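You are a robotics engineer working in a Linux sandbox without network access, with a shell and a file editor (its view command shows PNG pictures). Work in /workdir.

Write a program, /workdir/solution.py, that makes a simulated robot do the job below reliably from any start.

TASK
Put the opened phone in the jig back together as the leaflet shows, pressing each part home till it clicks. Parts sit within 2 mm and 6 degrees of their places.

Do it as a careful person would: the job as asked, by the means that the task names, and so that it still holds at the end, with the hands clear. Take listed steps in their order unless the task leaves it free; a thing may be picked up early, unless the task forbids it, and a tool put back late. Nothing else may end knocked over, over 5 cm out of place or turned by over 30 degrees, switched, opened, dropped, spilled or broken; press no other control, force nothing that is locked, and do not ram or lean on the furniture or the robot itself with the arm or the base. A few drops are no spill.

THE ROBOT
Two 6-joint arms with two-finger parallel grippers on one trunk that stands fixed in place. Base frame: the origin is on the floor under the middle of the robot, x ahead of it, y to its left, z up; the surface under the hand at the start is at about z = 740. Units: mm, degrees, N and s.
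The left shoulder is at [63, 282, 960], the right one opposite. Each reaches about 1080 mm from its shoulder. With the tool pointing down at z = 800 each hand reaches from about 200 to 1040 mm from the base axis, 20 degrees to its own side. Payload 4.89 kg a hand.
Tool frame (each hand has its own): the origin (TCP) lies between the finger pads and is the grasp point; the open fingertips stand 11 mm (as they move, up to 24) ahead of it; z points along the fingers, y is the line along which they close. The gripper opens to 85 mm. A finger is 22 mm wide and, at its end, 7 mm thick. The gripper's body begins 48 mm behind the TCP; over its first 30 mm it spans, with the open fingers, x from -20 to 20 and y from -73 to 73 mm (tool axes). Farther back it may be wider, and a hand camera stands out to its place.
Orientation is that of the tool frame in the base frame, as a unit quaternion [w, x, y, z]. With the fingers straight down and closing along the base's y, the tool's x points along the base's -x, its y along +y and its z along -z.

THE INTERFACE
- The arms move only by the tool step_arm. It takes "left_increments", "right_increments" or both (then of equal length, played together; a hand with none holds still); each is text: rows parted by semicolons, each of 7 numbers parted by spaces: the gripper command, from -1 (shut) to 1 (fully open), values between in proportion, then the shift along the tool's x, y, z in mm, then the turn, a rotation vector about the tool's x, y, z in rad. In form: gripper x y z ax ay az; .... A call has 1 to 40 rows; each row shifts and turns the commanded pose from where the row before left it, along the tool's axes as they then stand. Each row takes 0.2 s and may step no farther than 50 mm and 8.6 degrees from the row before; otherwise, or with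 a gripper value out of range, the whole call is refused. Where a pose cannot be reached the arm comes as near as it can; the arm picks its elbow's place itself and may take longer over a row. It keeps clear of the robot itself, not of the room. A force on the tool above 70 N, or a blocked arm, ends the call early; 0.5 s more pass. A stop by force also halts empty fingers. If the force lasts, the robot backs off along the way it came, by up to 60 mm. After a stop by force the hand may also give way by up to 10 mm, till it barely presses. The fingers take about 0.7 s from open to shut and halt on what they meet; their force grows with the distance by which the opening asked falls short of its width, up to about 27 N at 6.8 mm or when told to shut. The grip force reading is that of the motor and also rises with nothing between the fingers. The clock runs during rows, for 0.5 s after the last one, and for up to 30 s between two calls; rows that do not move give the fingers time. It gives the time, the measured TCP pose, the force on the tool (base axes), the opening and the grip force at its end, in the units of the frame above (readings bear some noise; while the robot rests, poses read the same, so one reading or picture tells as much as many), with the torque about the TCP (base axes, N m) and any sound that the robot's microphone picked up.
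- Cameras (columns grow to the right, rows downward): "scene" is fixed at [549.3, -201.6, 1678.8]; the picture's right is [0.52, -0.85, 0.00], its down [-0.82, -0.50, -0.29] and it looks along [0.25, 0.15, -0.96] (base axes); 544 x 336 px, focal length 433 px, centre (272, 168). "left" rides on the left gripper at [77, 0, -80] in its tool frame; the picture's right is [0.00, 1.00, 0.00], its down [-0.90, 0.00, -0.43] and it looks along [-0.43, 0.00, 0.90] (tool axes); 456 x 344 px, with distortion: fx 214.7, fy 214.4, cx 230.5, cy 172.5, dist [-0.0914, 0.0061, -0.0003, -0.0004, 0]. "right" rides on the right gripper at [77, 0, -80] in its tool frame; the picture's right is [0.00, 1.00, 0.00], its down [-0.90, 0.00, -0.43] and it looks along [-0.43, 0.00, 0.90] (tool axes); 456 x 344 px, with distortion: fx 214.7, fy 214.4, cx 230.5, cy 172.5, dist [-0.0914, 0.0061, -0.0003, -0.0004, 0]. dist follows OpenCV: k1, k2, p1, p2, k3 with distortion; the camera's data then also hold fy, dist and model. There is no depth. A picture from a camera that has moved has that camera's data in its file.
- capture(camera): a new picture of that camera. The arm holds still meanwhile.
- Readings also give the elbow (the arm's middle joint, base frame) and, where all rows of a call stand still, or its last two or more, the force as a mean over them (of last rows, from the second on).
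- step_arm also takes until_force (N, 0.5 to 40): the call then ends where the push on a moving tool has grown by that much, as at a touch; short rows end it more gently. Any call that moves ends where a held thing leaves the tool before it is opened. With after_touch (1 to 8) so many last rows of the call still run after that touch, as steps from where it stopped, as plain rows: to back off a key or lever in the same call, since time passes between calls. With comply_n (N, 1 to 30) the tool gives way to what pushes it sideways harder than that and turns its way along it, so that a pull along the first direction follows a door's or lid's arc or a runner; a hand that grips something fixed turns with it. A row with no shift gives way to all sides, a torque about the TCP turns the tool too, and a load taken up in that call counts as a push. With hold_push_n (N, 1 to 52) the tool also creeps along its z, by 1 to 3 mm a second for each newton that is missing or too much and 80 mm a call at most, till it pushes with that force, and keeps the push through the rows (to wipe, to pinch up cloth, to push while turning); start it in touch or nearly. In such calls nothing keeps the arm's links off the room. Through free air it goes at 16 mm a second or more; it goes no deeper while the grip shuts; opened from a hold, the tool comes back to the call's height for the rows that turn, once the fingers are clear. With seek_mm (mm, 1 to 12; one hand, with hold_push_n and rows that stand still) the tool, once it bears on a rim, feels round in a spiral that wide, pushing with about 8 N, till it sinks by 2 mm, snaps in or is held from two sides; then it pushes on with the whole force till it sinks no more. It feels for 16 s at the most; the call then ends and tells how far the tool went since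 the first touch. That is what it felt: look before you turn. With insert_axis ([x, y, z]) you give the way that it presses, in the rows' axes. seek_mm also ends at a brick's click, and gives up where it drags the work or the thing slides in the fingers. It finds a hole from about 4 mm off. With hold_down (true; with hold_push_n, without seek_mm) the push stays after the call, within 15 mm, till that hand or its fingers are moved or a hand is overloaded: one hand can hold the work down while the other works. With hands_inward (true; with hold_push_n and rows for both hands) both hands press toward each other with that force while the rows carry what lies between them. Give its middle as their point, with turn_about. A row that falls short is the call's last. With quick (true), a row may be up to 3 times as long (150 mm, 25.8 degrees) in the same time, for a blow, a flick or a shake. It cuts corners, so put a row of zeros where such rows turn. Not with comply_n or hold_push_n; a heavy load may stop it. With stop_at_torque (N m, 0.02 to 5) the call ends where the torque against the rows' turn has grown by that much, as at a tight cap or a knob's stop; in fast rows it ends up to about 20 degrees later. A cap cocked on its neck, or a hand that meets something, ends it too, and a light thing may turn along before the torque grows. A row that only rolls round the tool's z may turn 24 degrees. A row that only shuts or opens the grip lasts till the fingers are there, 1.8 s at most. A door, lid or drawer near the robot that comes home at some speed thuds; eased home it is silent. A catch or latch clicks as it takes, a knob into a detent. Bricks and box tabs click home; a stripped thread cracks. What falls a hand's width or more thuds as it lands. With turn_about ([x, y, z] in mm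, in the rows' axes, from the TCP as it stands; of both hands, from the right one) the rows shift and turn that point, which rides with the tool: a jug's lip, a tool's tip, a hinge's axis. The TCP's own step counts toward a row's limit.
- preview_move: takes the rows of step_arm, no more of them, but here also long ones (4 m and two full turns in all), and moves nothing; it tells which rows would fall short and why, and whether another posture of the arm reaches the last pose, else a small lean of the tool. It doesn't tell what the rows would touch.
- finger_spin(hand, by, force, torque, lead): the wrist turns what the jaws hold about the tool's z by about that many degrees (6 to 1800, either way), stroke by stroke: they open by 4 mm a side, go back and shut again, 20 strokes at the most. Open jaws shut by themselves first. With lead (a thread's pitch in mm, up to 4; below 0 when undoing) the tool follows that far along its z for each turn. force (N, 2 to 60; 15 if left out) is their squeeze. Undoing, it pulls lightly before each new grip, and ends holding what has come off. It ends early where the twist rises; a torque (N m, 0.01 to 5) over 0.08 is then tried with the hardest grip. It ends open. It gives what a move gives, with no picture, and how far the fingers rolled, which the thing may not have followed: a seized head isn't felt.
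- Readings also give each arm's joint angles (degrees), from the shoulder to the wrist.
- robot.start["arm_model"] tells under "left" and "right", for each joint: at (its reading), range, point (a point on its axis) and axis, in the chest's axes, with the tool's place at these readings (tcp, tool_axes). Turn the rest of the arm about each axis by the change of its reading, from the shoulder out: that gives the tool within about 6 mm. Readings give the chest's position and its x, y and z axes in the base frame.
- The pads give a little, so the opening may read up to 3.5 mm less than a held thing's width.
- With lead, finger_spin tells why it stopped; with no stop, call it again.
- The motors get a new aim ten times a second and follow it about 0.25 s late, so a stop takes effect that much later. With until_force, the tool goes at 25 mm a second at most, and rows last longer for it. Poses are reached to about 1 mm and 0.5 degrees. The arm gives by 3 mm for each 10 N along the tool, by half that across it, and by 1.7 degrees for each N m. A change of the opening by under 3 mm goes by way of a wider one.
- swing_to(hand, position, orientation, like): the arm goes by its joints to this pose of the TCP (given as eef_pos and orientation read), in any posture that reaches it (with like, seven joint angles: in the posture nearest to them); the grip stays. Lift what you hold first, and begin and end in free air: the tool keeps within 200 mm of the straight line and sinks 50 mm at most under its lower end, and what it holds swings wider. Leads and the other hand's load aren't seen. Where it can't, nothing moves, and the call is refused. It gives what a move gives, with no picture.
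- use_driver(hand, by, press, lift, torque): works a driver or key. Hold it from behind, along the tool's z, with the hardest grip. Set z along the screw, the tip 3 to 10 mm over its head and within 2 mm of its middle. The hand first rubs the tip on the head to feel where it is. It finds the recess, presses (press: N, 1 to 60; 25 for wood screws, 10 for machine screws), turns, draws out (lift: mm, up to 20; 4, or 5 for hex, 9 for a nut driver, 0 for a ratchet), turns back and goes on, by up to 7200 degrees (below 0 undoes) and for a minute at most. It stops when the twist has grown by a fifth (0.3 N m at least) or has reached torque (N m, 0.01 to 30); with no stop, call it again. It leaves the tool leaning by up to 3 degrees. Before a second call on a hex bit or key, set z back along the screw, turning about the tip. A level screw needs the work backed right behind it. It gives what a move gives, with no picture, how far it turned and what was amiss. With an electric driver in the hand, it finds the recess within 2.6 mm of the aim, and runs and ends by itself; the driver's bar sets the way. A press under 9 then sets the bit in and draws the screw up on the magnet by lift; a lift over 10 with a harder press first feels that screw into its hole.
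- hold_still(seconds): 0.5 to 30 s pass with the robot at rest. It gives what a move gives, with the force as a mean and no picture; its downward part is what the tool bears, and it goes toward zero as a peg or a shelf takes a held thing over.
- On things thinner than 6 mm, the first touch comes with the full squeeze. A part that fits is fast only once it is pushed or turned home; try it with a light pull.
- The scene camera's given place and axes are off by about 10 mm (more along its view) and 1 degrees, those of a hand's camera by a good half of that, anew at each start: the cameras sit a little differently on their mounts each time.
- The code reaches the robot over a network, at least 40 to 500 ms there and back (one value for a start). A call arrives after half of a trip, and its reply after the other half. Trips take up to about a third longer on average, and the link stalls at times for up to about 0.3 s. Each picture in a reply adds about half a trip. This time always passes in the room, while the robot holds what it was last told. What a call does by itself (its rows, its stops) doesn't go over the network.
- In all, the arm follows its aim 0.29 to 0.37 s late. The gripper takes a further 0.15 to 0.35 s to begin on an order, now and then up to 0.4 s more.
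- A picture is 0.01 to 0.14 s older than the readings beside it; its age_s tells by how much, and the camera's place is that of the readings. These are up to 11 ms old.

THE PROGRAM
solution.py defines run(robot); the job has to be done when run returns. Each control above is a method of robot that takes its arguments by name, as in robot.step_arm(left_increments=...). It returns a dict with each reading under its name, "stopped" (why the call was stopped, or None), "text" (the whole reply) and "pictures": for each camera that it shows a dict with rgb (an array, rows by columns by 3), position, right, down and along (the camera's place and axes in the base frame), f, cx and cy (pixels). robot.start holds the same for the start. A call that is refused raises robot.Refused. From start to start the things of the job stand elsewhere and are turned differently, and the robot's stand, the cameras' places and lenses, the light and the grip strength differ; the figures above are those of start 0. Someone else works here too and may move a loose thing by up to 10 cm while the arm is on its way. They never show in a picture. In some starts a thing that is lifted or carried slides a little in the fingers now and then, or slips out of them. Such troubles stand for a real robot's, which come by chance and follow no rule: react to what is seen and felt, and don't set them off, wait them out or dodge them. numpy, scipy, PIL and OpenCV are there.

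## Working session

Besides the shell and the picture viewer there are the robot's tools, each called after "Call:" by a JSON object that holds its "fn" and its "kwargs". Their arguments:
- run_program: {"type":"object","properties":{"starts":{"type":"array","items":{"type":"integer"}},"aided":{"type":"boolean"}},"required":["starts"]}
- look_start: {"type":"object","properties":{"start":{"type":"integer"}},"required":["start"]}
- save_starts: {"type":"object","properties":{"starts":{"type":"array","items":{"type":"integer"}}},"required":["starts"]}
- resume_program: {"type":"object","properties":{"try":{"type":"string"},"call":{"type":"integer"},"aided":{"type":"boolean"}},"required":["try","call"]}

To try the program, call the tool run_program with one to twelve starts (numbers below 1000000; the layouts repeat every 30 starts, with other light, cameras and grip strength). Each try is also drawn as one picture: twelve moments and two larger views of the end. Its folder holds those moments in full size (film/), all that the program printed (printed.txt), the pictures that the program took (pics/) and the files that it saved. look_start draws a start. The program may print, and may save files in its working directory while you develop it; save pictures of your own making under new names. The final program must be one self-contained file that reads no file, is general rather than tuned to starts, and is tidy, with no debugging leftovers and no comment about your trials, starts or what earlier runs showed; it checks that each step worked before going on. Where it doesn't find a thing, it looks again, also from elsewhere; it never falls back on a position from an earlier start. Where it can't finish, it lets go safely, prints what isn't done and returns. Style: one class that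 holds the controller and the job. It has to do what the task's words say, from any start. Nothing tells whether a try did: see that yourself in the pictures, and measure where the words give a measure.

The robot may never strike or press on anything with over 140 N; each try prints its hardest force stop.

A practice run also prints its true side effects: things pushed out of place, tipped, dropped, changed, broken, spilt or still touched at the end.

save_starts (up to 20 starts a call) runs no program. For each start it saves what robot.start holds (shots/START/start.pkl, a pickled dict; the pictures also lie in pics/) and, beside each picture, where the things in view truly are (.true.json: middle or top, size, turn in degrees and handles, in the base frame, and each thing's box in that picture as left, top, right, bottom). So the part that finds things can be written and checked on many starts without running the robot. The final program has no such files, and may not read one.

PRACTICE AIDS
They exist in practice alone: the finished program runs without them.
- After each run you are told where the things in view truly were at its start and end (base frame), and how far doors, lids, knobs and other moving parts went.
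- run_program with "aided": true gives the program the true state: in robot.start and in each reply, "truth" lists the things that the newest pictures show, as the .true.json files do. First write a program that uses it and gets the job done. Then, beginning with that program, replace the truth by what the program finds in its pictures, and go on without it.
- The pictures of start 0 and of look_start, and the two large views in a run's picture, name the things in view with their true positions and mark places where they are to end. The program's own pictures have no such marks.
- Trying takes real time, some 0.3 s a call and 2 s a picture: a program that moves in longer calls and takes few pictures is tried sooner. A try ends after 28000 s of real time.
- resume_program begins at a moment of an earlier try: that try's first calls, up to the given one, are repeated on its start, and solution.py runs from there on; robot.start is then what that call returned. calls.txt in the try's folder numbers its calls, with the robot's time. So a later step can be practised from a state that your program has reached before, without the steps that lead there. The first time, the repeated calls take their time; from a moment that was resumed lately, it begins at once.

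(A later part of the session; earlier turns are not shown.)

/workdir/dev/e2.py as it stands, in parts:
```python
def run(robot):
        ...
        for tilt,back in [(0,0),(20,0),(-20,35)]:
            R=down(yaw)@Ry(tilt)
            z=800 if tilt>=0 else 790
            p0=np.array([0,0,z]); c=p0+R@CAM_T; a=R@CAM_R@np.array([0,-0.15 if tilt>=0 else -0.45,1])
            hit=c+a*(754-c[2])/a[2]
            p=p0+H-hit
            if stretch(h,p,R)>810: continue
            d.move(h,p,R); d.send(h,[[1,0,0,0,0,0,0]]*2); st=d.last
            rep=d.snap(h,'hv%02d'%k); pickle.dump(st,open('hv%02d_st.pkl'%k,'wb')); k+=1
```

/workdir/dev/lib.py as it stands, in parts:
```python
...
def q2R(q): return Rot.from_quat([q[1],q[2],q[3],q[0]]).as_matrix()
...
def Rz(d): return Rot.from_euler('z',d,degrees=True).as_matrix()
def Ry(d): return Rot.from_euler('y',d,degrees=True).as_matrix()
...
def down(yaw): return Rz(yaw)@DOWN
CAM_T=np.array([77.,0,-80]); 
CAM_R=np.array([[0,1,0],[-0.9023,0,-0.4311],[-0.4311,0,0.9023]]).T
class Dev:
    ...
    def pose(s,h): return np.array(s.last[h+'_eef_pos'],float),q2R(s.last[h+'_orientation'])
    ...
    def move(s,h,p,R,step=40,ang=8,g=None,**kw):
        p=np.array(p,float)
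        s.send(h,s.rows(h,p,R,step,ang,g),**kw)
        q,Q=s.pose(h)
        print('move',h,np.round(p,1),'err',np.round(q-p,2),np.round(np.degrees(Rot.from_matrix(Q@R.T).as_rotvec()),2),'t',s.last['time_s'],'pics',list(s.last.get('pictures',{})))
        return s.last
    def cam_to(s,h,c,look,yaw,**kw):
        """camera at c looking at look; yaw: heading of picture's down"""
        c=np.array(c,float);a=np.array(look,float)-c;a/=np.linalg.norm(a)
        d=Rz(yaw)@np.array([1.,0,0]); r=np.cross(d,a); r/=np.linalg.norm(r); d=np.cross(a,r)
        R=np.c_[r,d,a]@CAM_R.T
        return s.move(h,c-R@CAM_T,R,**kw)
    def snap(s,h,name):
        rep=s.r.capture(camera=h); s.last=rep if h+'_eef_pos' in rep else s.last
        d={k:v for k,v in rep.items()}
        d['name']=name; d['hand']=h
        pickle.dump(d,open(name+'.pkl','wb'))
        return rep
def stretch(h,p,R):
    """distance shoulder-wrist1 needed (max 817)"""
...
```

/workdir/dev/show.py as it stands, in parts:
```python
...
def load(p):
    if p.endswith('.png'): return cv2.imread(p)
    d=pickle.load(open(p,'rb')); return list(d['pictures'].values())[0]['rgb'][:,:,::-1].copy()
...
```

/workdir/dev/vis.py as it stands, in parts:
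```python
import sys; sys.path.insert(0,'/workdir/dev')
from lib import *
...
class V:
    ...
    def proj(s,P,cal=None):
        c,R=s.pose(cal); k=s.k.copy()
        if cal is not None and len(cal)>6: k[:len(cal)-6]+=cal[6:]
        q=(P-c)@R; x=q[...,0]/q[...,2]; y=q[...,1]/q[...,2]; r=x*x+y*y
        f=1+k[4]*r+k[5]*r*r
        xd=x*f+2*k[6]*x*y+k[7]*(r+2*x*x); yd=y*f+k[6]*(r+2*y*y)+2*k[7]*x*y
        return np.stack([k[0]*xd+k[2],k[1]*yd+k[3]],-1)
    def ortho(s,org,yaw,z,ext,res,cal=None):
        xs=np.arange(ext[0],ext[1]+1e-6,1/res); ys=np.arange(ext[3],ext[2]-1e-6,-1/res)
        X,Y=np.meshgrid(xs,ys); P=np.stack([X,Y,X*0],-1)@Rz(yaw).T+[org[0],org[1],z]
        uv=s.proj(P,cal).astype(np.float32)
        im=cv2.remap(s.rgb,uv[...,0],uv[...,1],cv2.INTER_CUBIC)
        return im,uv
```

View /workdir/tmp/a.png

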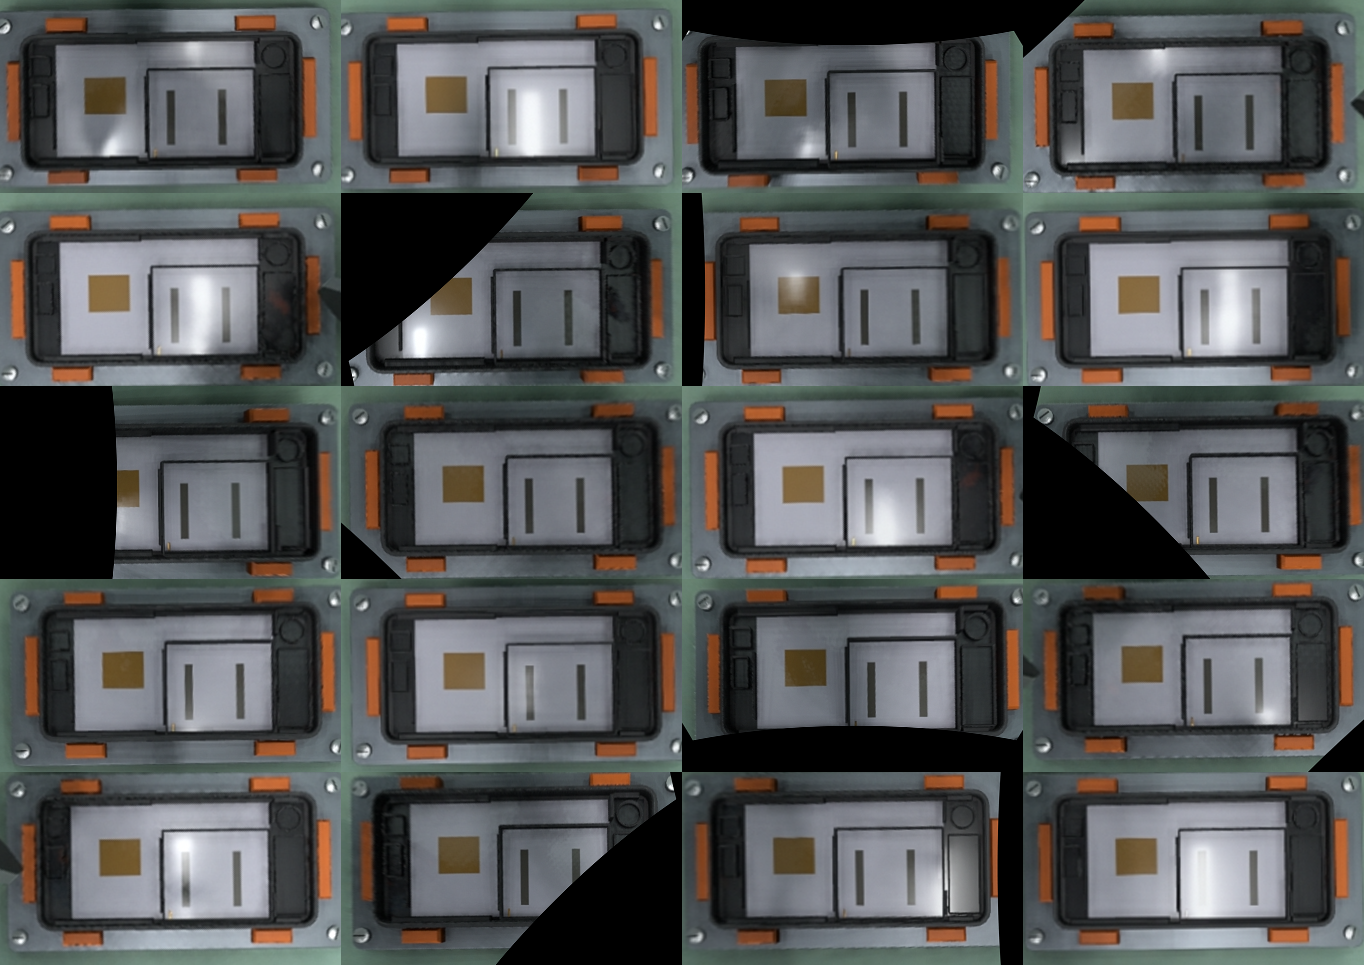

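```bash
cd /workdir; cat > dev/ba.py <<'EOF'
import sys; sys.path.insert(0,'/workdir/dev')
from vis import *
np.set_printoptions(suppress=True,precision=3,linewidth=150)
r='/workdir/runs/005_start0/'
Vs=[V(r+'hv%02d.pkl'%k) for k in range(21)]
St=[pickle.load(open(r+'hv%02d_st.pkl'%k,'rb')) for k in range(21)]
Ps=[(np.array(s['right_eef_pos']),q2R(s['right_orientation'])) for s in St]
# relation of camera data to readings
def f(x):
    o=[]
    for v,(p,R) in zip(Vs,Ps):
        o+=list(v.c-(p+R@x[:3]+x[3:6]))
        o+=list(100*Rot.from_matrix(v.R.T@Rot.from_rotvec(x[9:12]).as_matrix()@R@CAM_R@Rot.from_rotvec(x[6:9]).as_matrix()).as_rotvec())
    return np.array(o)
s=least_squares(f,np.r_[CAM_T,np.zeros(9)]); print(s.x[:6],np.degrees(s.x[6:]),s.fun.reshape(-1,6).std(0))
org=np.array([742,-50,0.])
def W(q): return np.asarray(q)@Rz(-45).T+org
def gray(im):
    g=np.log(im.astype(np.float32)+8); return g
ref=13
im,_=Vs[ref].ortho(org,-45,752,[-85,85,-48,48],2)
pts=np.array([[(x-341)/2-85,48-(y-579)/2,752] for x,y in [(443,653),(484,653),(443,689),(484,689),(530,666),(530,720),(580,666),(580,720)]],float)
pts=np.r_[pts,np.array([[(x-341)/2-85,48-(y-579)/2,750] for x,y in [(358,600),(668,598),(358,751),(668,750)]])]
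cal=np.zeros(6); P=W(pts); res=4
def patch(v,p,h,cal): return v.ortho(p,-45,p[2],[-h,h,-h,h],res,cal)
for it in range(5):
    obs=[]
    for j,p in enumerate(P):
        h=4.5 if j<8 else 5.5
        if it<2: t=patch(Vs[ref],p,h,cal)[0].astype(np.float32)
        else: t=np.median([patch(v,p,h,cal)[0] for v in Vs],0).astype(np.float32)
        for i,v in enumerate(Vs):
            m=9 if it==0 else 2
            if it==0 and j not in(0,1,2,3,8,9,10,11): continue
            im,uv=patch(v,p,h+m,cal)
            c=cv2.matchTemplate(im.astype(np.float32),t,cv2.TM_CCOEFF_NORMED)
            y,x=np.unravel_index(c.argmax(),c.shape)
            if c[y,x]<0.85 or min(x,y)==0 or max(x,y)==c.shape[0]-1: continue
            dx=(c[y,x-1]-c[y,x+1])/(2*(c[y,x-1]+c[y,x+1]-2*c[y,x])); dy=(c[y-1,x]-c[y+1,x])/(2*(c[y-1,x]+c[y+1,x]-2*c[y,x]))
            q=p+Rz(-45)@[(x+dx)/res-m,m-(y+dy)/res,0]
            u=v.proj(q,cal)
            if 6<u[0]<450 and 6<u[1]<338: obs.append((i,j,u))
    def solve(n,Vs,x0):
        def g(x): return np.r_[np.concatenate([Vs[i].proj(x[n:].reshape(-1,3)[j],x[:n])-u for i,j,u in obs]),1e-3*(x[n:]-P.ravel())]
        s=least_squares(g,x0,loss='soft_l1',f_scale=0.2,x_scale='jac')
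        return s.x[:n],s.x[n:].reshape(-1,3),np.median(abs(s.fun[:2*len(obs)]))*1.48
    cal,P,e=solve(6,Vs,np.r_[cal,P.ravel()]); print(it,len(obs),cal[:3],np.degrees(cal[3:]),e)
print((P-org)@Rz(-45))
c2,P2,e=solve(12,Vs,np.r_[cal,np.zeros(6),P.ravel()]); print(c2[:3],np.degrees(c2[3:6]),c2[6:],e); print((P2-org)@Rz(-45))
import copy
V2=copy.deepcopy(Vs)
for v,(p,R) in zip(V2,Ps): v.c=p+R@CAM_T; v.R=R@CAM_R
c3,P3,e=solve(6,V2,np.r_[cal,P.ravel()]); print('readings',c3[:3],np.degrees(c3[3:6]),e); print((P3-org)@Rz(-45))
pickle.dump((cal,P,c2,P2),open('/workdir/tmp/cal0.pkl','wb'))
EOF
python3 dev/ba.py
```

```text
[ 76.869  -0.009 -79.923  -0.688  -0.554  -0.049] [ 0.083  0.01  -0.031 -0.051 -0.061 -0.03 ] [0.21  0.12  0.157 0.077 0.065 0.073]
0 116 [ 4.715 -0.906 -2.996] [-0.239 -0.188  0.685] 0.20446218128753968
1 191 [ 4.71  -0.873 -3.166] [-0.232 -0.185  0.763] 0.17365875757616892
2 211 [ 4.746 -0.962 -3.139] [-0.26  -0.195  0.726] 0.1802593434565523
3 211 [ 4.753 -0.982 -3.148] [-0.267 -0.196  0.719] 0.18274294905400665
4 211 [ 4.754 -0.983 -3.155] [-0.268 -0.196  0.718] 0.18220110449695398
[[-39.179  11.045 752.865]
 [-18.155  10.947 752.917]
 [-39.252  -7.051 752.932]
 [-18.313  -6.818 752.947]
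 [  9.445   4.825 752.913]
 [  9.231 -22.604 752.822]
 [ 34.188   4.408 752.851]
 [ 34.33  -22.467 752.92 ]
 [-81.229  38.572 750.983]
 [ 76.14   37.97  750.365]
 [-82.378 -38.029 750.37 ]
 [ 74.884 -39.819 750.47 ]]
[ 4.652 -1.247 -2.796] [-0.36  -0.246  0.761] [-0.082 -0.027 -0.32   0.018 -0.003 -0.001] 0.17242643813460462
[[-39.109  11.064 752.798]
 [-18.111  10.934 752.9  ]
 [-39.204  -6.999 752.877]
 [-18.276  -6.784 752.941]
 [  9.427   4.802 752.928]
 [  9.201 -22.561 752.803]
 [ 34.136   4.371 752.814]
 [ 34.271 -22.464 752.838]
 [-81.234  38.651 750.829]
 [ 76.151  37.915 750.267]
 [-82.383 -37.957 750.292]
 [ 74.847 -39.872 750.364]]
readings [ 4.537 -0.741 -3.1  ] [-0.157 -0.071  0.528] 0.23251804529399892
[[-39.293  11.82  753.063]
 [-18.188  11.739 753.27 ]
 [-39.285  -6.301 753.181]
 [-18.299  -6.013 753.29 ]
 [  9.387   5.729 753.253]
 [  9.278 -21.667 753.238]
 [ 34.108   5.39  753.117]
 [ 34.251 -21.389 753.381]
 [-81.423  39.06  751.378]
 [ 75.868  39.113 750.552]
 [-82.218 -37.453 750.819]
 [ 74.86  -38.564 750.757]]
```

```bash
cd /workdir; cat >> dev/vis.py <<'EOF'
def fuse(Vs,cal,org,yaw,zs,ext,res,win=1.2,maskf=None):
    """plane sweep: returns colour and height"""
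    best=None; cols=[];costs=[]
    for z in zs:
        ims=[];oks=[]
        for v in Vs:
            im,uv=v.ortho(org,yaw,z,ext,res,cal)
            ok=(uv[...,0]>2)&(uv[...,0]<453)&(uv[...,1]>2)&(uv[...,1]<341)&~((uv[...,1]>208)&(abs(uv[...,0]-225)>62))&(uv[...,1]<325)
            ims.append(im.astype(np.float32)); oks.append(ok)
        ims=np.array(ims); oks=np.array(oks)
        g=np.log(ims+12); hp=np.array([a-cv2.GaussianBlur(a,(0,0),res*1.5) for a in g])
        w=oks[...,None].astype(np.float32); n=w.sum(0)+1e-3
        m=(hp*w).sum(0)/n
        var=(np.minimum((hp-m)**2,0.03)*w).sum(0)/n
        sig=m**2
        cost=cv2.GaussianBlur(var.sum(-1),(0,0),res*win*0.5)/(cv2.GaussianBlur((var+sig).sum(-1),(0,0),res*win*0.5)+1e-4)
        costs.append(cost); cols.append(np.exp((g*w).sum(0)/n)-12)
    costs=np.array(costs); cols=np.array(cols); k=costs.argmin(0)
    col=np.take_along_axis(cols,k[None,...,None],0)[0]
    return col,np.array(zs)[k],costs.min(0),cols
def grid(im,ext,res,step=10,gamma=1.0):
    im=(np.clip(im/255.,0,1)**gamma*255).astype(np.uint8)[:,:,::-1].copy()
    im=cv2.copyMakeBorder(im,0,18,30,0,cv2.BORDER_CONSTANT,value=(255,255,255))
    for x in range(int(np.ceil(ext[0])),int(ext[1])+1):
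        u=int(round((x-ext[0])*res))+30
        cv2.line(im,(u,im.shape[0]-18),(u,im.shape[0]-(10 if x%5==0 else 15)),(0,0,0),1)
        if x%step==0:
            cv2.putText(im,str(x),(u+2,im.shape[0]-2),0,0.4,(0,0,200),1)
            for y in range(int(np.ceil(ext[2]/step))*step,int(ext[3])+1,step): cv2.drawMarker(im,(u,int(round((ext[3]-y)*res))),(0,255,255),0,5)
    for y in range(int(np.ceil(ext[2])),int(ext[3])+1):
        u=int(round((ext[3]-y)*res))
        cv2.line(im,(30,u),(22 if y%5==0 else 27,u),(0,0,0),1)
        if y%step==0: cv2.putText(im,str(y),(0,u-2),0,0.4,(0,0,200),1)
    return im
def hcol(z,cost,lo,hi):
    c=cv2.applyColorMap(np.uint8(np.clip((z-lo)/(hi-lo),0,1)*255),cv2.COLORMAP_JET)[:,:,::-1].astype(np.float32)
    return c*np.clip((0.75-cost)/0.3,0,1)[...,None]
EOF
python3 - <<'EOF'
import sys; sys.path.insert(0,'/workdir/dev')
from vis import *
r='/workdir/runs/005_start0/'
Vs=[V(r+'hv%02d.pkl'%k) for k in range(21)]
cal=pickle.load(open('/workdir/tmp/cal0.pkl','rb'))[0]
ext=[-88,88,-48,48]
zs=np.arange(749,759.1,0.5)
col,z,cost,cols=fuse(Vs,cal,[742,-50],-45,zs,ext,5)
pickle.dump((col,z,cost),open('/workdir/tmp/fuse0.pkl','wb'))
up=lambda a:cv2.resize(a,None,fx=1.6,fy=1.6,interpolation=cv2.INTER_CUBIC)
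cv2.imwrite('/workdir/tmp/a.png',np.vstack([grid(up(cols[11]),ext,8,gamma=0.6),grid(up(hcol(z,cost,749,759)),ext,8)]))
EOF
```

```text
(no output)
```

View /workdir/tmp/a.png

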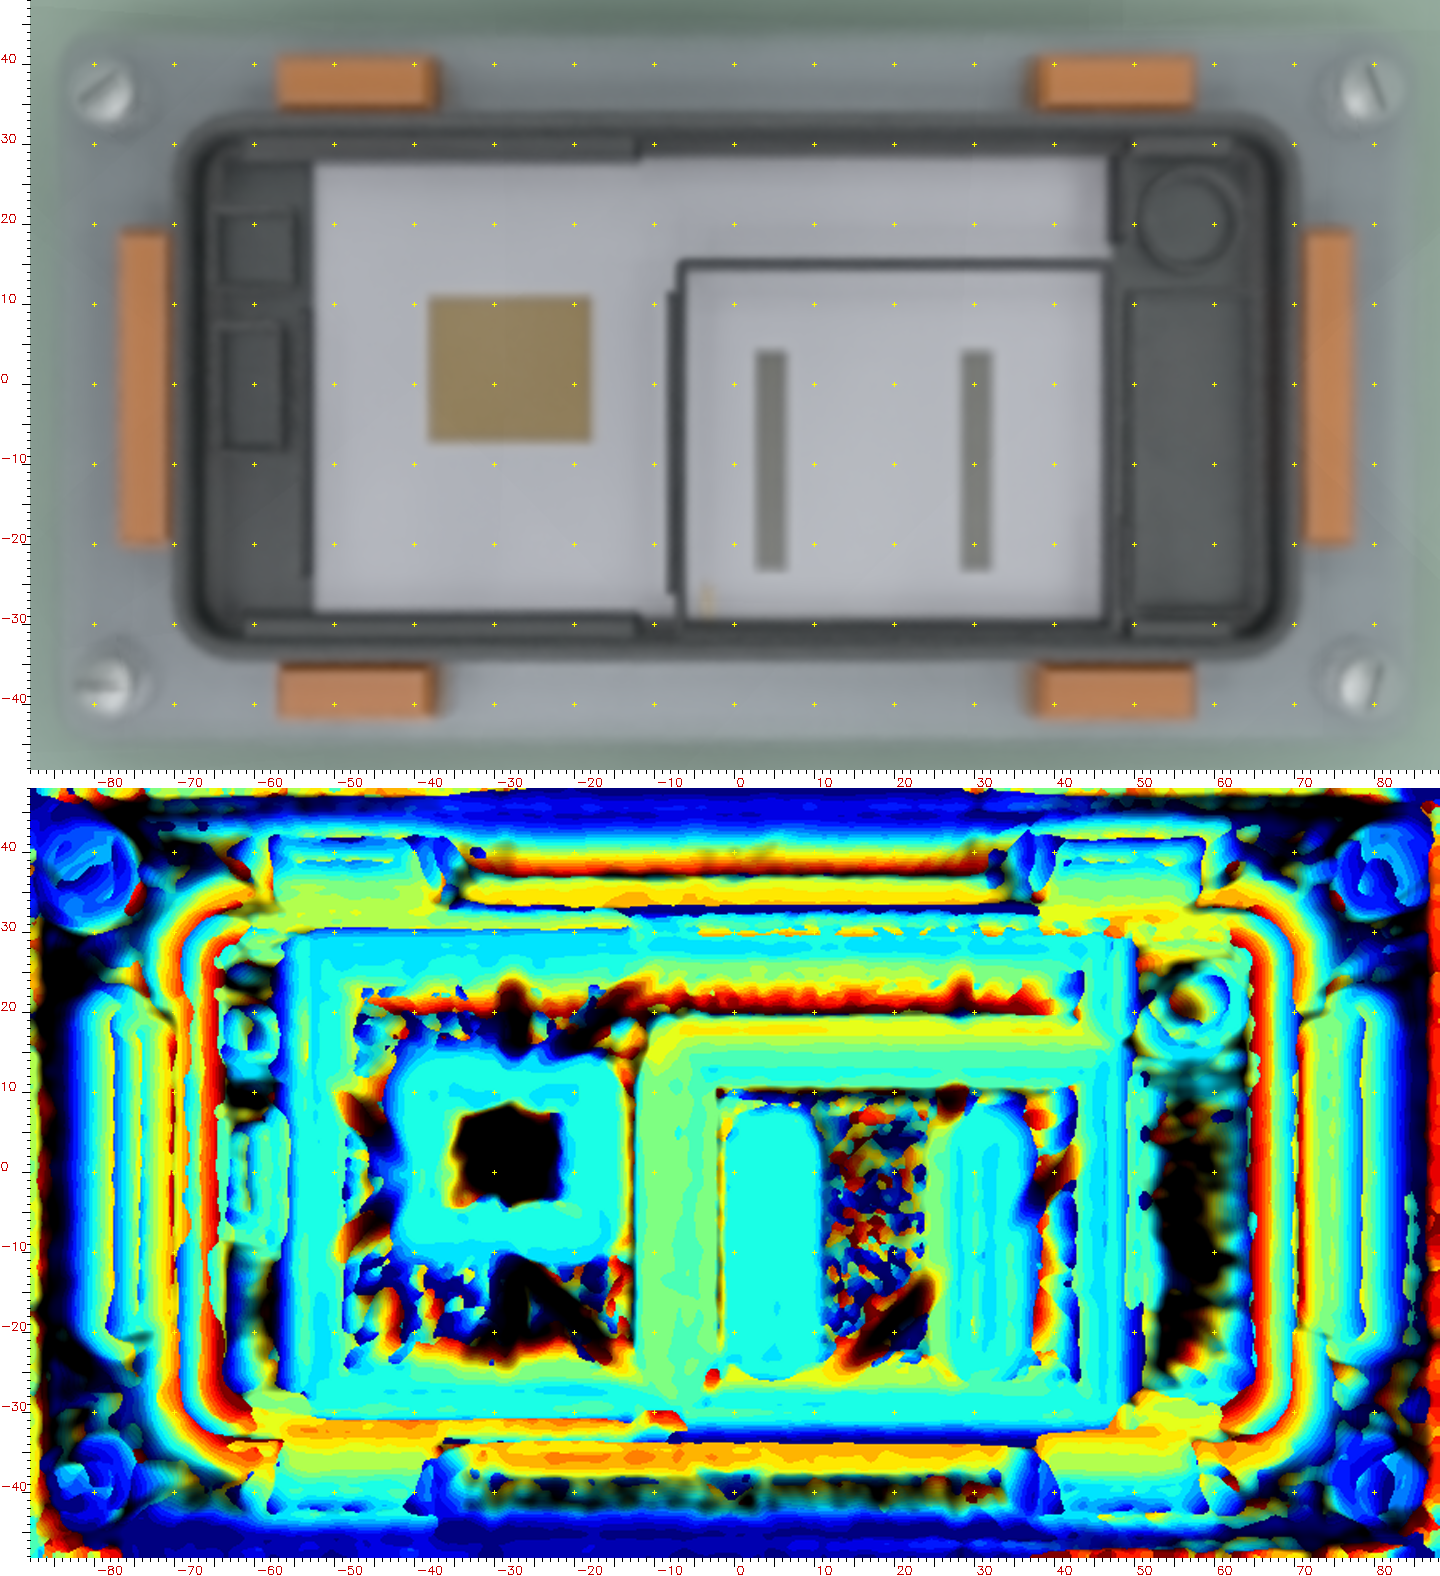

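```bash
cd /workdir; cat > dev/e3.py <<'EOF'
def run(robot):
    d=Dev(robot)
    T={t['name']:t for t in robot.start['truth']}
    h='right'
    H=np.array(T['open handset']['centre'])
    L=np.array(T['phone leaflet']['centre']); lyaw=T['phone leaflet']['yaw']
    ex=Rz(lyaw)@[1,0,0]; ey=Rz(lyaw)@[0,1,0]
    def clear(p,R):
        for q,rad in [([0,0,0],30),([0,60,-50],30),([0,-60,-50],30),([77,0,-80],45),([0,0,-150],55),([0,0,-242],75)]:
            w=p+R@q-L
            if abs(w@ex)<210+rad and w[2]<133+rad and w@ey>-96+(w[2]+133)*0.36-rad: return False
        return True
    d.move('left',[400,500,1050],down(0))
    tg={n:np.array(t['centre']) for n,t in T.items() if 'rest' not in n and 'leaf' not in n and 'handset' not in n}
    tg['small camera']=np.array([745,147,755.]); tg['coin motor']=np.array([946,-65,755.])
    for n,q in [('hA',[-58,8,0]),('hB',[56,0,0]),('hC',[-15,0,0])]: tg[n]=H+Rz(-45)@q
    def goto(p,R):
        p0,R0=d.pose(h)
        d.move(h,[p0[0],p0[1],830],R0)
        y0=np.degrees(np.arctan2(-R0[0,1],R0[1,1])); y1=np.degrees(np.arctan2(-R[0,1],R[1,1]))
        if abs(y0-y1)>100 or np.linalg.norm(p-p0)>150: d.move(h,[700,-60,850],down((y0+y1)/2))
        d.move(h,[p[0],p[1],830],R); d.move(h,p,R)
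    for yaw in [-135,-45,45,135]:
        for n,P in tg.items():
            big=n in('blue main board','teal back cover','orange-tipped battery','grey camera cover','black loudspeaker')
            for tilt,z,dv in ([(-12,790,-0.35)] if big else [(-30,783,-0.42)])+([(0,790,-0.2)] if yaw in(45,-45) else []):
                R=down(yaw)@Ry(tilt)
                p0=np.array([0,0,z]); c=p0+R@CAM_T; a=R@CAM_R@np.array([0,dv,1])
                hit=c+a*(P[2]-c[2])/a[2]
                p=p0+P-hit
                if stretch(h,p,R)>808 or not clear(p,R): continue
                goto(p,R); d.snap(h,'%s_%d_%d'%(n.replace(' ','-'),yaw,-tilt))
    goto(np.array([700,-100,900.]),down(45))
    lean=np.radians(25); up=np.array([0,0,np.cos(lean)])+ey*np.sin(lean); nrm=-ey*np.cos(lean)+np.array([0,0,np.sin(lean)])
    C=L-ey*35
    for j,v in enumerate([70,-10]):
        for i,u in enumerate([140,50,-50,-150] if j==0 else [-150,-50,50,140]):
            t=C+ex*u+up*v
            c=t+nrm*135
            d.cam_to(h,c,t,lyaw+90); d.snap(h,f'leaf{j}{i}')
EOF
cat dev/lib.py dev/e3.py | sed "s/^        print('move'/        if np.linalg.norm(q-p)>5: print('move'/" > solution.py
```

```text
(no output)
```

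Call:
{"fn": "run_program", "kwargs": {"starts": [0], "aided": true}}

```text
start 0: the program ran to its end; ended at 460 s after 316 calls; force stops 0; side effects: none; picture: runs/006_start0/film.png
truly, at the start (base frame, mm): earpiece middle [708.0, 107.0, 755.0], turned -47.0 degrees; green port board middle [933.0, -166.0, 755.0], turned -43.0 degrees; blue main board middle [592.0, 90.0, 754.0], turned 43.0 degrees; large shield can middle [615.0, 16.0, 753.0], turned -47.0 degrees; small shield can middle [659.0, 59.0, 753.0], turned -47.0 degrees; large camera middle [711.0, 195.0, 755.0], turned -47.0 degrees; sim card middle [991.0, -108.0, 753.0], turned -43.0 degrees; grey camera cover middle [659.0, 154.0, 752.0], turned -47.0 degrees; black loudspeaker middle [890.0, -125.0, 753.0], turned -43.0 degrees; orange-tipped battery middle [855.0, -206.0, 756.0], turned 137.0 degrees; teal back cover middle [840.0, 30.0, 758.0], turned -36.0 degrees; open handset middle [742.0, -50.0, 754.0], turned -45.0 degrees; blue parts rest middle [653.0, 111.0, 746.0], turned -47.0 degrees; phone leaflet middle [959.0, 162.0, 873.0], turned -40.0 degrees; blue parts rest middle [913.0, -144.0, 746.0], turned -43.0 degrees; blue parts rest middle [840.0, 30.0, 749.0], turned -36.0 degrees
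truly, at the end (base frame, mm): earpiece middle [708.0, 107.0, 755.0], turned -47.0 degrees; green port board middle [933.0, -166.0, 755.0], turned -43.0 degrees; blue main board middle [592.0, 90.0, 754.0], turned 43.0 degrees; large shield can middle [615.0, 16.0, 753.0], turned -47.0 degrees; small shield can middle [659.0, 59.0, 753.0], turned -47.0 degrees; large camera middle [711.0, 195.0, 755.0], turned -47.0 degrees; sim card middle [991.0, -108.0, 753.0], turned -43.0 degrees; grey camera cover middle [659.0, 154.0, 752.0], turned -47.0 degrees; black loudspeaker middle [890.0, -125.0, 753.0], turned -43.0 degrees; orange-tipped battery middle [855.0, -206.0, 756.0], turned 137.0 degrees; teal back cover middle [840.0, 30.0, 758.0], turned -36.0 degrees; phone leaflet middle [959.0, 162.0, 873.0], turned -40.0 degrees; blue parts rest middle [840.0, 30.0, 749.0], turned -36.0 degrees; blue parts rest middle [913.0, -144.0, 746.0], turned -43.0 degrees; open handset middle [742.0, -50.0, 754.0], turned -45.0 degrees; black contact strip middle [1110.0, -205.0, 753.0], turned 45.0 degrees
move right [1055.    58.6  980.7] err [-86.81 -39.32 -19.27] [-7.13  6.41 -1.25] t 442.0 pics []
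move right [986.1 116.5 980.7] err [-17.47 -86.87 -16.27] [-6.21  5.55 -1.28] t 444.1 pics []
move right [1033.3   32.7  908.2] err [-47.68  36.48   0.23] [-0.02 -0.21 -0.31] t 459.0 pics []
```

```bash
cd /workdir; r=$(ls -d runs/* | tail -1); ls $r | tr '\n' ' '
```

```text
black-loudspeaker_-135_12.pkl black-loudspeaker_-45_0.pkl black-loudspeaker_-45_12.pkl black-loudspeaker_135_12.pkl black-loudspeaker_45_12.pkl blue-main-board_-135_12.pkl blue-main-board_-45_0.pkl blue-main-board_-45_12.pkl blue-main-board_135_12.pkl blue-main-board_45_0.pkl blue-main-board_45_12.pkl calls.txt coin-motor_45_30.pkl earpiece_-135_30.pkl earpiece_-45_0.pkl earpiece_-45_30.pkl earpiece_135_30.pkl earpiece_45_0.pkl earpiece_45_30.pkl film film.png green-port-board_-45_30.pkl green-port-board_45_30.pkl grey-camera-cover_-135_12.pkl grey-camera-cover_-45_0.pkl grey-camera-cover_-45_12.pkl grey-camera-cover_135_12.pkl grey-camera-cover_45_0.pkl grey-camera-cover_45_12.pkl hA_-135_30.pkl hA_-45_0.pkl hA_-45_30.pkl hA_135_30.pkl hA_45_0.pkl hA_45_30.pkl hB_-135_30.pkl hB_-45_0.pkl hB_-45_30.pkl hB_135_30.pkl hB_45_0.pkl hB_45_30.pkl hC_-135_30.pkl hC_-45_0.pkl hC_-45_30.pkl hC_135_30.pkl hC_45_0.pkl hC_45_30.pkl large-camera_135_30.pkl large-shield-can_-135_30.pkl large-shield-can_-45_0.pkl large-shield-can_-45_30.pkl large-shield-can_135_30.pkl large-shield-can_45_0.pkl large-shield-can_45_30.pkl leaf00.pkl leaf01.pkl leaf02.pkl leaf03.pkl leaf10.pkl leaf11.pkl leaf12.pkl leaf13.pkl orange-tipped-battery_-135_12.pkl orange-tipped-battery_-45_0.pkl orange-tipped-battery_-45_12.pkl orange-tipped-battery_135_12.pkl orange-tipped-battery_45_0.pkl orange-tipped-battery_45_12.pkl pics printed.txt small-camera_-45_0.pkl small-shield-can_-135_30.pkl small-shield-can_-45_0.pkl small-shield-can_-45_30.pkl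 small-shield-can_135_30.pkl small-shield-can_45_0.pkl small-shield-can_45_30.pkl solution.py teal-back-cover_-135_12.pkl teal-back-cover_-45_0.pkl teal-back-cover_-45_12.pkl teal-back-cover_135_12.pkl teal-back-cover_45_12.pkl 
```

```bash
cd /workdir; python3 - <<'EOF'
import sys; sys.path.insert(0,'/workdir/dev')
from vis import *
r='/workdir/runs/006_start0/'
ims=[cv2.resize(V(r+n+'.pkl').rgb[:200,90:370,::-1],None,fx=2,fy=2,interpolation=cv2.INTER_CUBIC) for n in ['hA_45_30','hA_135_30','hB_45_30','earpiece_45_30','small-shield-can_45_30','large-camera_135_30','coin-motor_45_30','green-port-board_45_30','blue-main-board_-45_12']]
ims=[(255*(i/255.)**0.7).astype(np.uint8) for i in ims]
cv2.imwrite('/workdir/tmp/a.png',np.vstack([np.hstack(ims[i:i+3]) for i in range(0,9,3)]))
EOF
```

```text
(no output)
```

View /workdir/tmp/a.png

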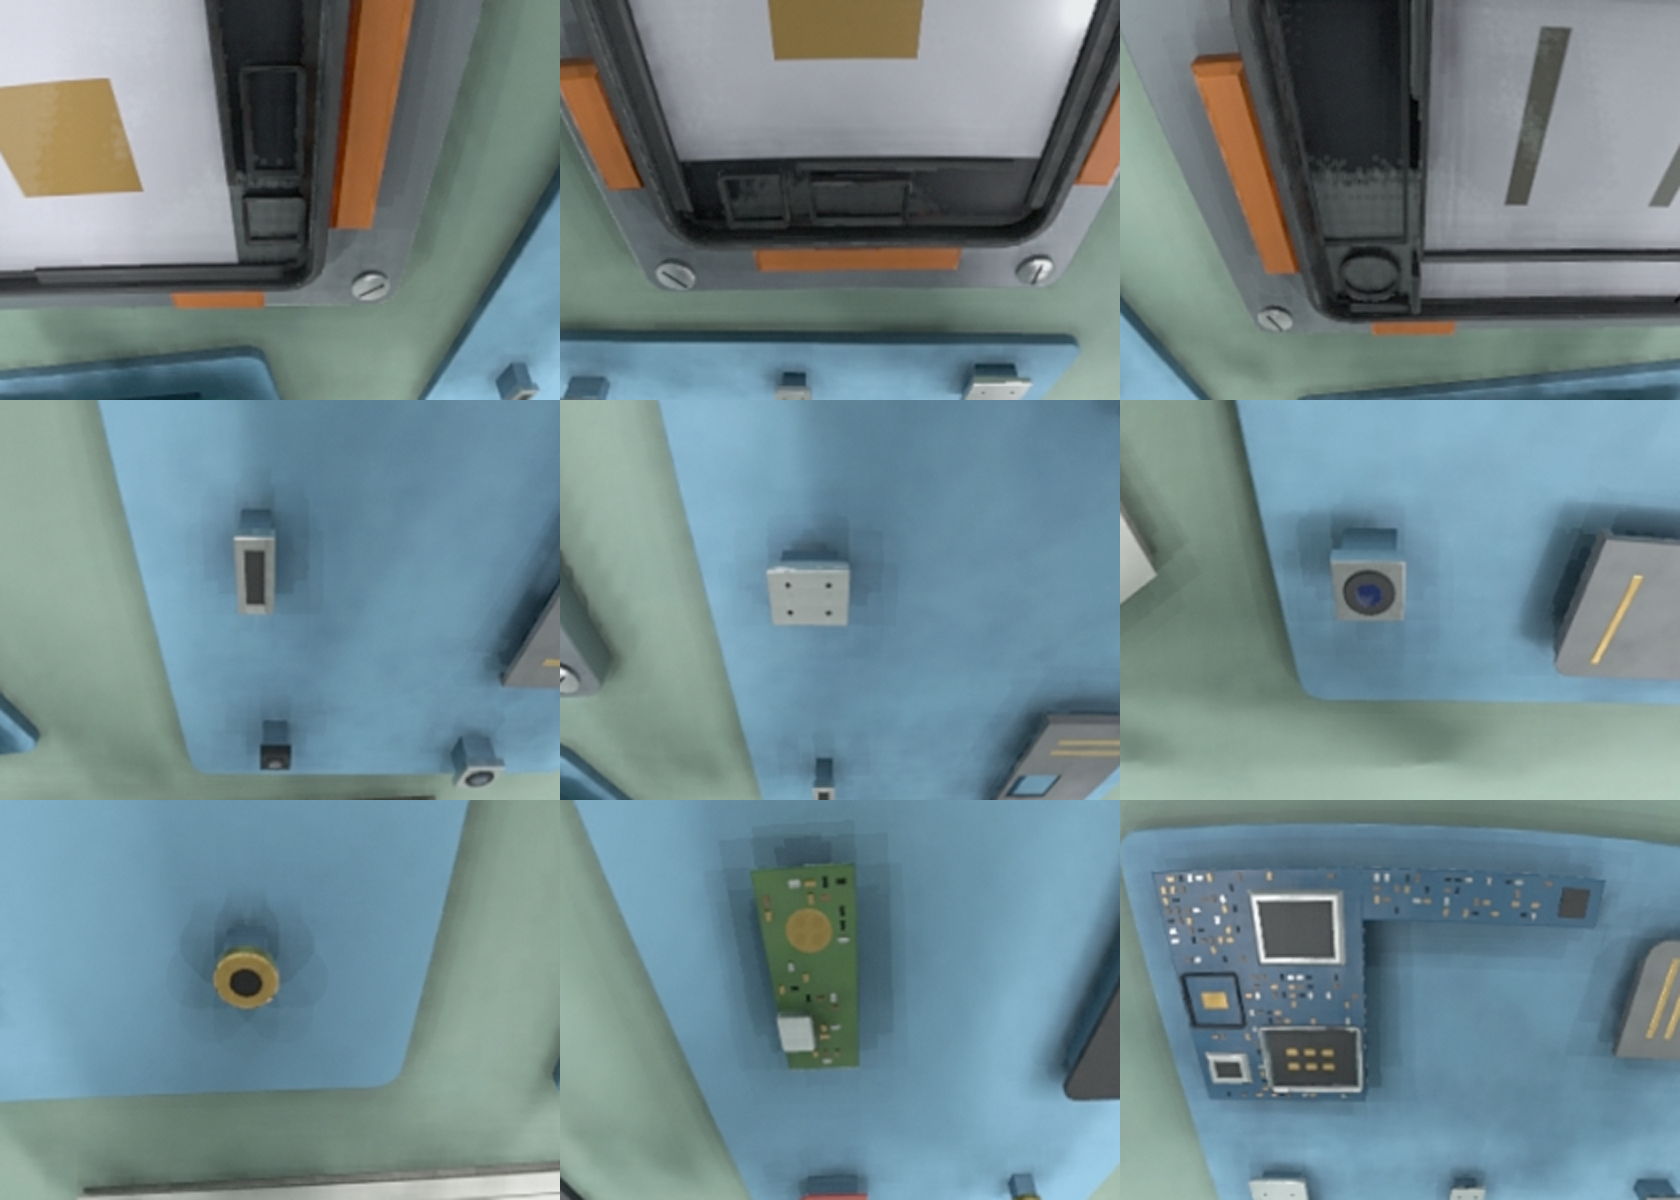

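```bash
cd /workdir; cat > dev/parts0.py <<'EOF'
import sys; sys.path.insert(0,'/workdir/dev')
from vis import *
cal=pickle.load(open('/workdir/tmp/cal0.pkl','rb'))[0]
fs=[f for r in ['004','005','006'] for f in sorted(glob.glob(f'/workdir/runs/{r}_start0/*.pkl')) if '_st.' not in f and 'open' not in f.split('/')[-1]]
ALL=[V(f) for f in fs]
T={}
for v in ALL:
    for t in v.truth: T[t['name']]=t
def near(P,n=14,maxang=50):
    o=[]
    for v in ALL:
        u=v.proj(np.array(P,float),cal); d=v.c-P
        if (v.R[:,2]@-d)>0 and 20<u[0]<436 and 15<u[1]<205 and d[2]/np.linalg.norm(d)>np.cos(np.radians(maxang)): o.append((np.linalg.norm(d),v))
    o.sort(key=lambda a:a[0]); return [v for _,v in o[:n]],[int(a) for a,_ in o[:n]]
EOF
python3 - <<'EOF'
import sys; sys.path.insert(0,'/workdir/dev')
from parts0 import *
out=[]
for n in ['small camera','earpiece','coin motor','large camera','small shield can','large shield can','sim card','green port board']:
    t=T[n]; Vs,ds=near(np.array(t['centre']),8,55)
    ext=[-14,14,-20,20]
    zs=np.arange(751,759.1,0.25)
    col,z,cost,cols=fuse(Vs,cal,t['centre'],t['yaw'],zs,ext,6)
    hx,hy=t['size'][0]/2-1,t['size'][1]/2-1
    sl=(slice(int((20-hy)*6),int((20+hy)*6)),slice(int((14-hx)*6),int((14+hx)*6)))
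    zt=np.median(z[sl]); k=np.argmin(abs(zs-zt))
    print(n,t['size'],t['foot_top_z'],ds,'z',np.percentile(z[sl],[25,50,75]))
    out.append(grid(cv2.resize(cols[k],None,fx=2,fy=2,interpolation=cv2.INTER_CUBIC),ext,12,step=5,gamma=0.7))
cv2.imwrite('/workdir/tmp/a.png',np.vstack([np.hstack(out[:4]),np.hstack(out[4:])]))
EOF
```

```text
small camera [8.0, 8.0, 4.0] [753.0, 757.0] [87, 88, 119, 131, 147, 149, 171, 209] z [756.   756.75 757.  ]
earpiece [6.0, 14.0, 3.0] [753.0, 756.0] [67, 68, 68, 70, 97, 99, 119, 119] z [756.   756.   756.25]
coin motor [10.0, 10.0, 3.0] [753.0, 756.0] [68, 130, 132, 144] z [755.25 755.75 756.  ]
large camera [11.0, 11.0, 4.0] [753.0, 757.0] [68, 120, 124, 138, 139, 224] z [756.5  756.75 757.  ]
small shield can [13.0, 11.0, 2.0] [751.0, 754.0] [71, 72, 72, 72, 95, 95, 96, 96] z [753.75 753.75 753.75]
large shield can [22.0, 18.0, 2.0] [751.0, 754.0] [71, 72, 72, 72, 94, 95, 120, 120] z [753.5  753.75 754.5 ]
sim card [22.0, 15.0, 1.0] [753.0, 754.0] [94, 159] z [752.75 754.25 755.75]
green port board [14.0, 38.0, 4.0] [753.0, 756.0] [68, 71, 118, 118, 129, 134, 140, 153] z [754.25 754.25 754.75]
```

View /workdir/tmp/a.png

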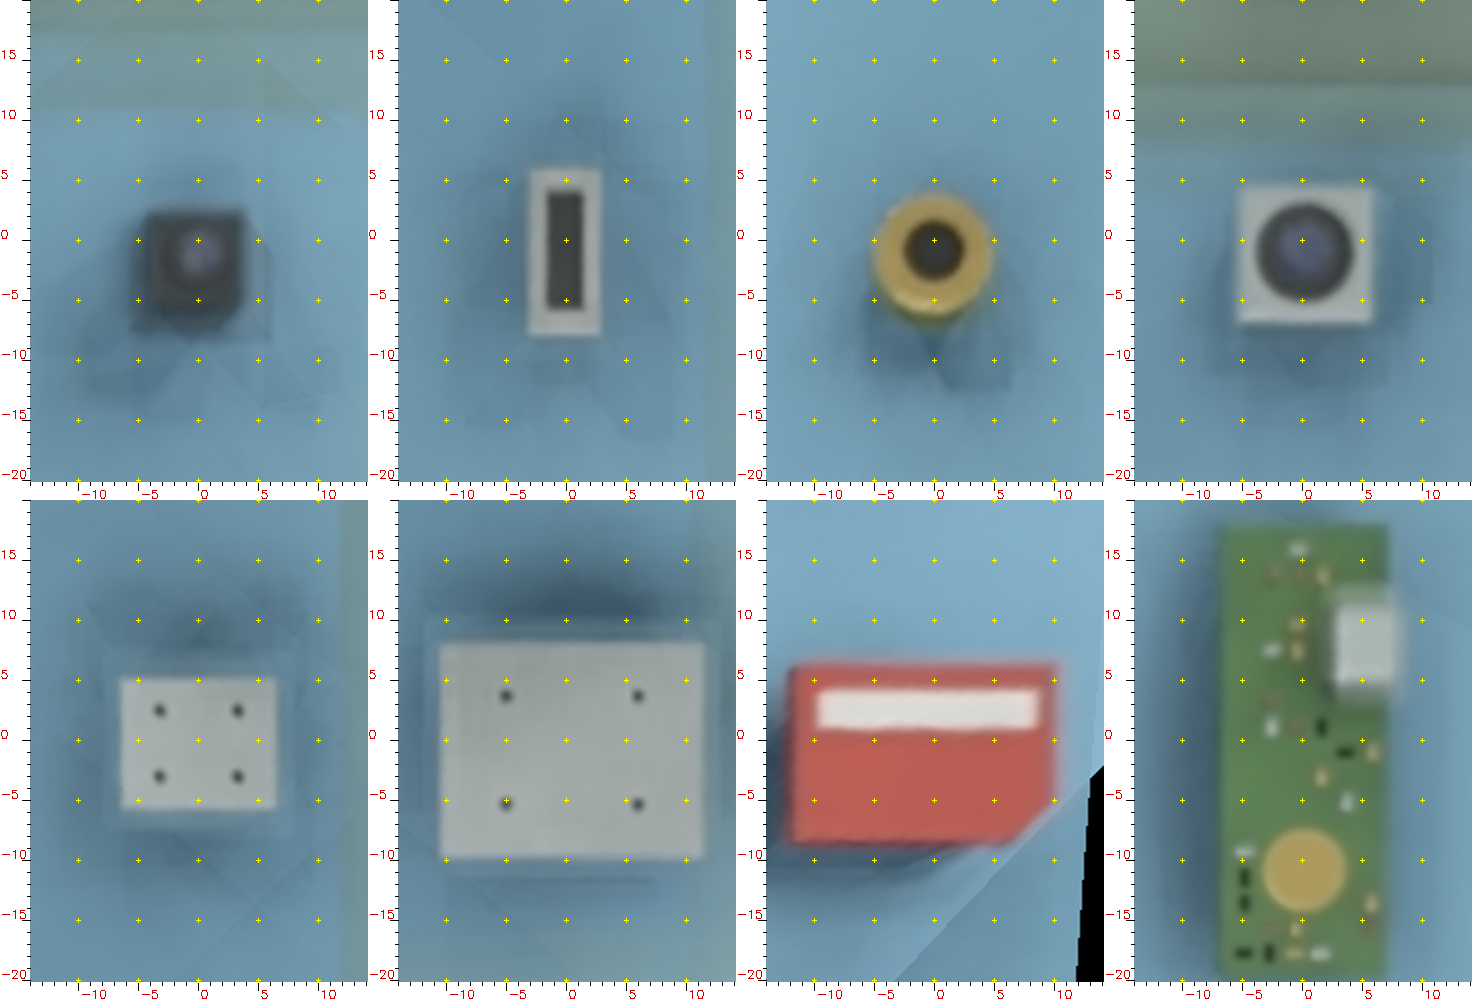

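```bash
cd /workdir; sed -i 's/^T={}$/for v in ALL: v.c=v.c+[0.688,0.554,0.049]\nT={}/' dev/parts0.py; python3 - <<'EOF'
import sys; sys.path.insert(0,'/workdir/dev')
from parts0 import *
out=[]
for n,ext in [('blue main board',[-52,52,-34,34]),('grey camera cover',[-20,20,-34,34]),('black loudspeaker',[-14,14,-34,34]),('orange-tipped battery',[-30,30,-38,38]),('teal back cover',[-75,75,-38,38])]:
    t=T[n]; Vs,ds=near(np.array(t['centre']),8,40)
    zs=np.arange(751,762.1,0.25)
    col,z,cost,cols=fuse(Vs,cal,t['centre'],t['yaw'],zs,ext,4)
    hx,hy=t['size'][0]/2-1,t['size'][1]/2-1
    sl=(slice(int((ext[3]-hy)*4),int((ext[3]+hy)*4)),slice(int((ext[1]-hx)*4),int((ext[1]+hx)*4)))
    zz=z[sl][cost[sl]<0.25]
    zt=np.median(zz); k=np.argmin(abs(zs-zt))
    print(n,t['size'],t['foot_top_z'],ds,'z',np.percentile(zz,[10,25,50,75,90]))
    out.append(grid(cv2.resize(cols[k],None,fx=2.25,fy=2.25,interpolation=cv2.INTER_CUBIC),ext,9,step=5,gamma=0.7))
a=np.hstack(out[:3]);b=np.hstack(out[3:]);w=max(a.shape[1],b.shape[1])
pad=lambda a:np.pad(a,((0,0),(0,w-a.shape[1]),(0,0)))
cv2.imwrite('/workdir/tmp/a.png',np.vstack([pad(a),pad(b)]))
EOF
```

```text
blue main board [95.0, 56.0, 3.0] [753.0, 756.0] [102, 103, 103, 103, 119, 119, 133, 138] z [753.75 754.   754.25 754.75 755.  ]
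grey camera cover [30.0, 61.0, 4.0] [750.0, 754.0] [105, 105, 105, 106, 119, 121, 138, 140] z [753.   753.25 753.75 754.   754.5 ]
black loudspeaker [18.0, 61.0, 4.0] [751.0, 755.0] [103, 104, 104, 104, 120, 127, 143] z [753.5  754.25 754.5  755.   755.  ]
orange-tipped battery [52.0, 44.0, 5.0] [753.0, 758.0] [99, 100, 101, 101, 117, 118, 142, 158] z [758.   758.   758.25 758.5  758.5 ]
teal back cover [140.0, 68.0, 5.0] [756.0, 761.0] [98, 98, 99, 99, 116] z [758.75 759.25 760.   760.75 761.25]
```

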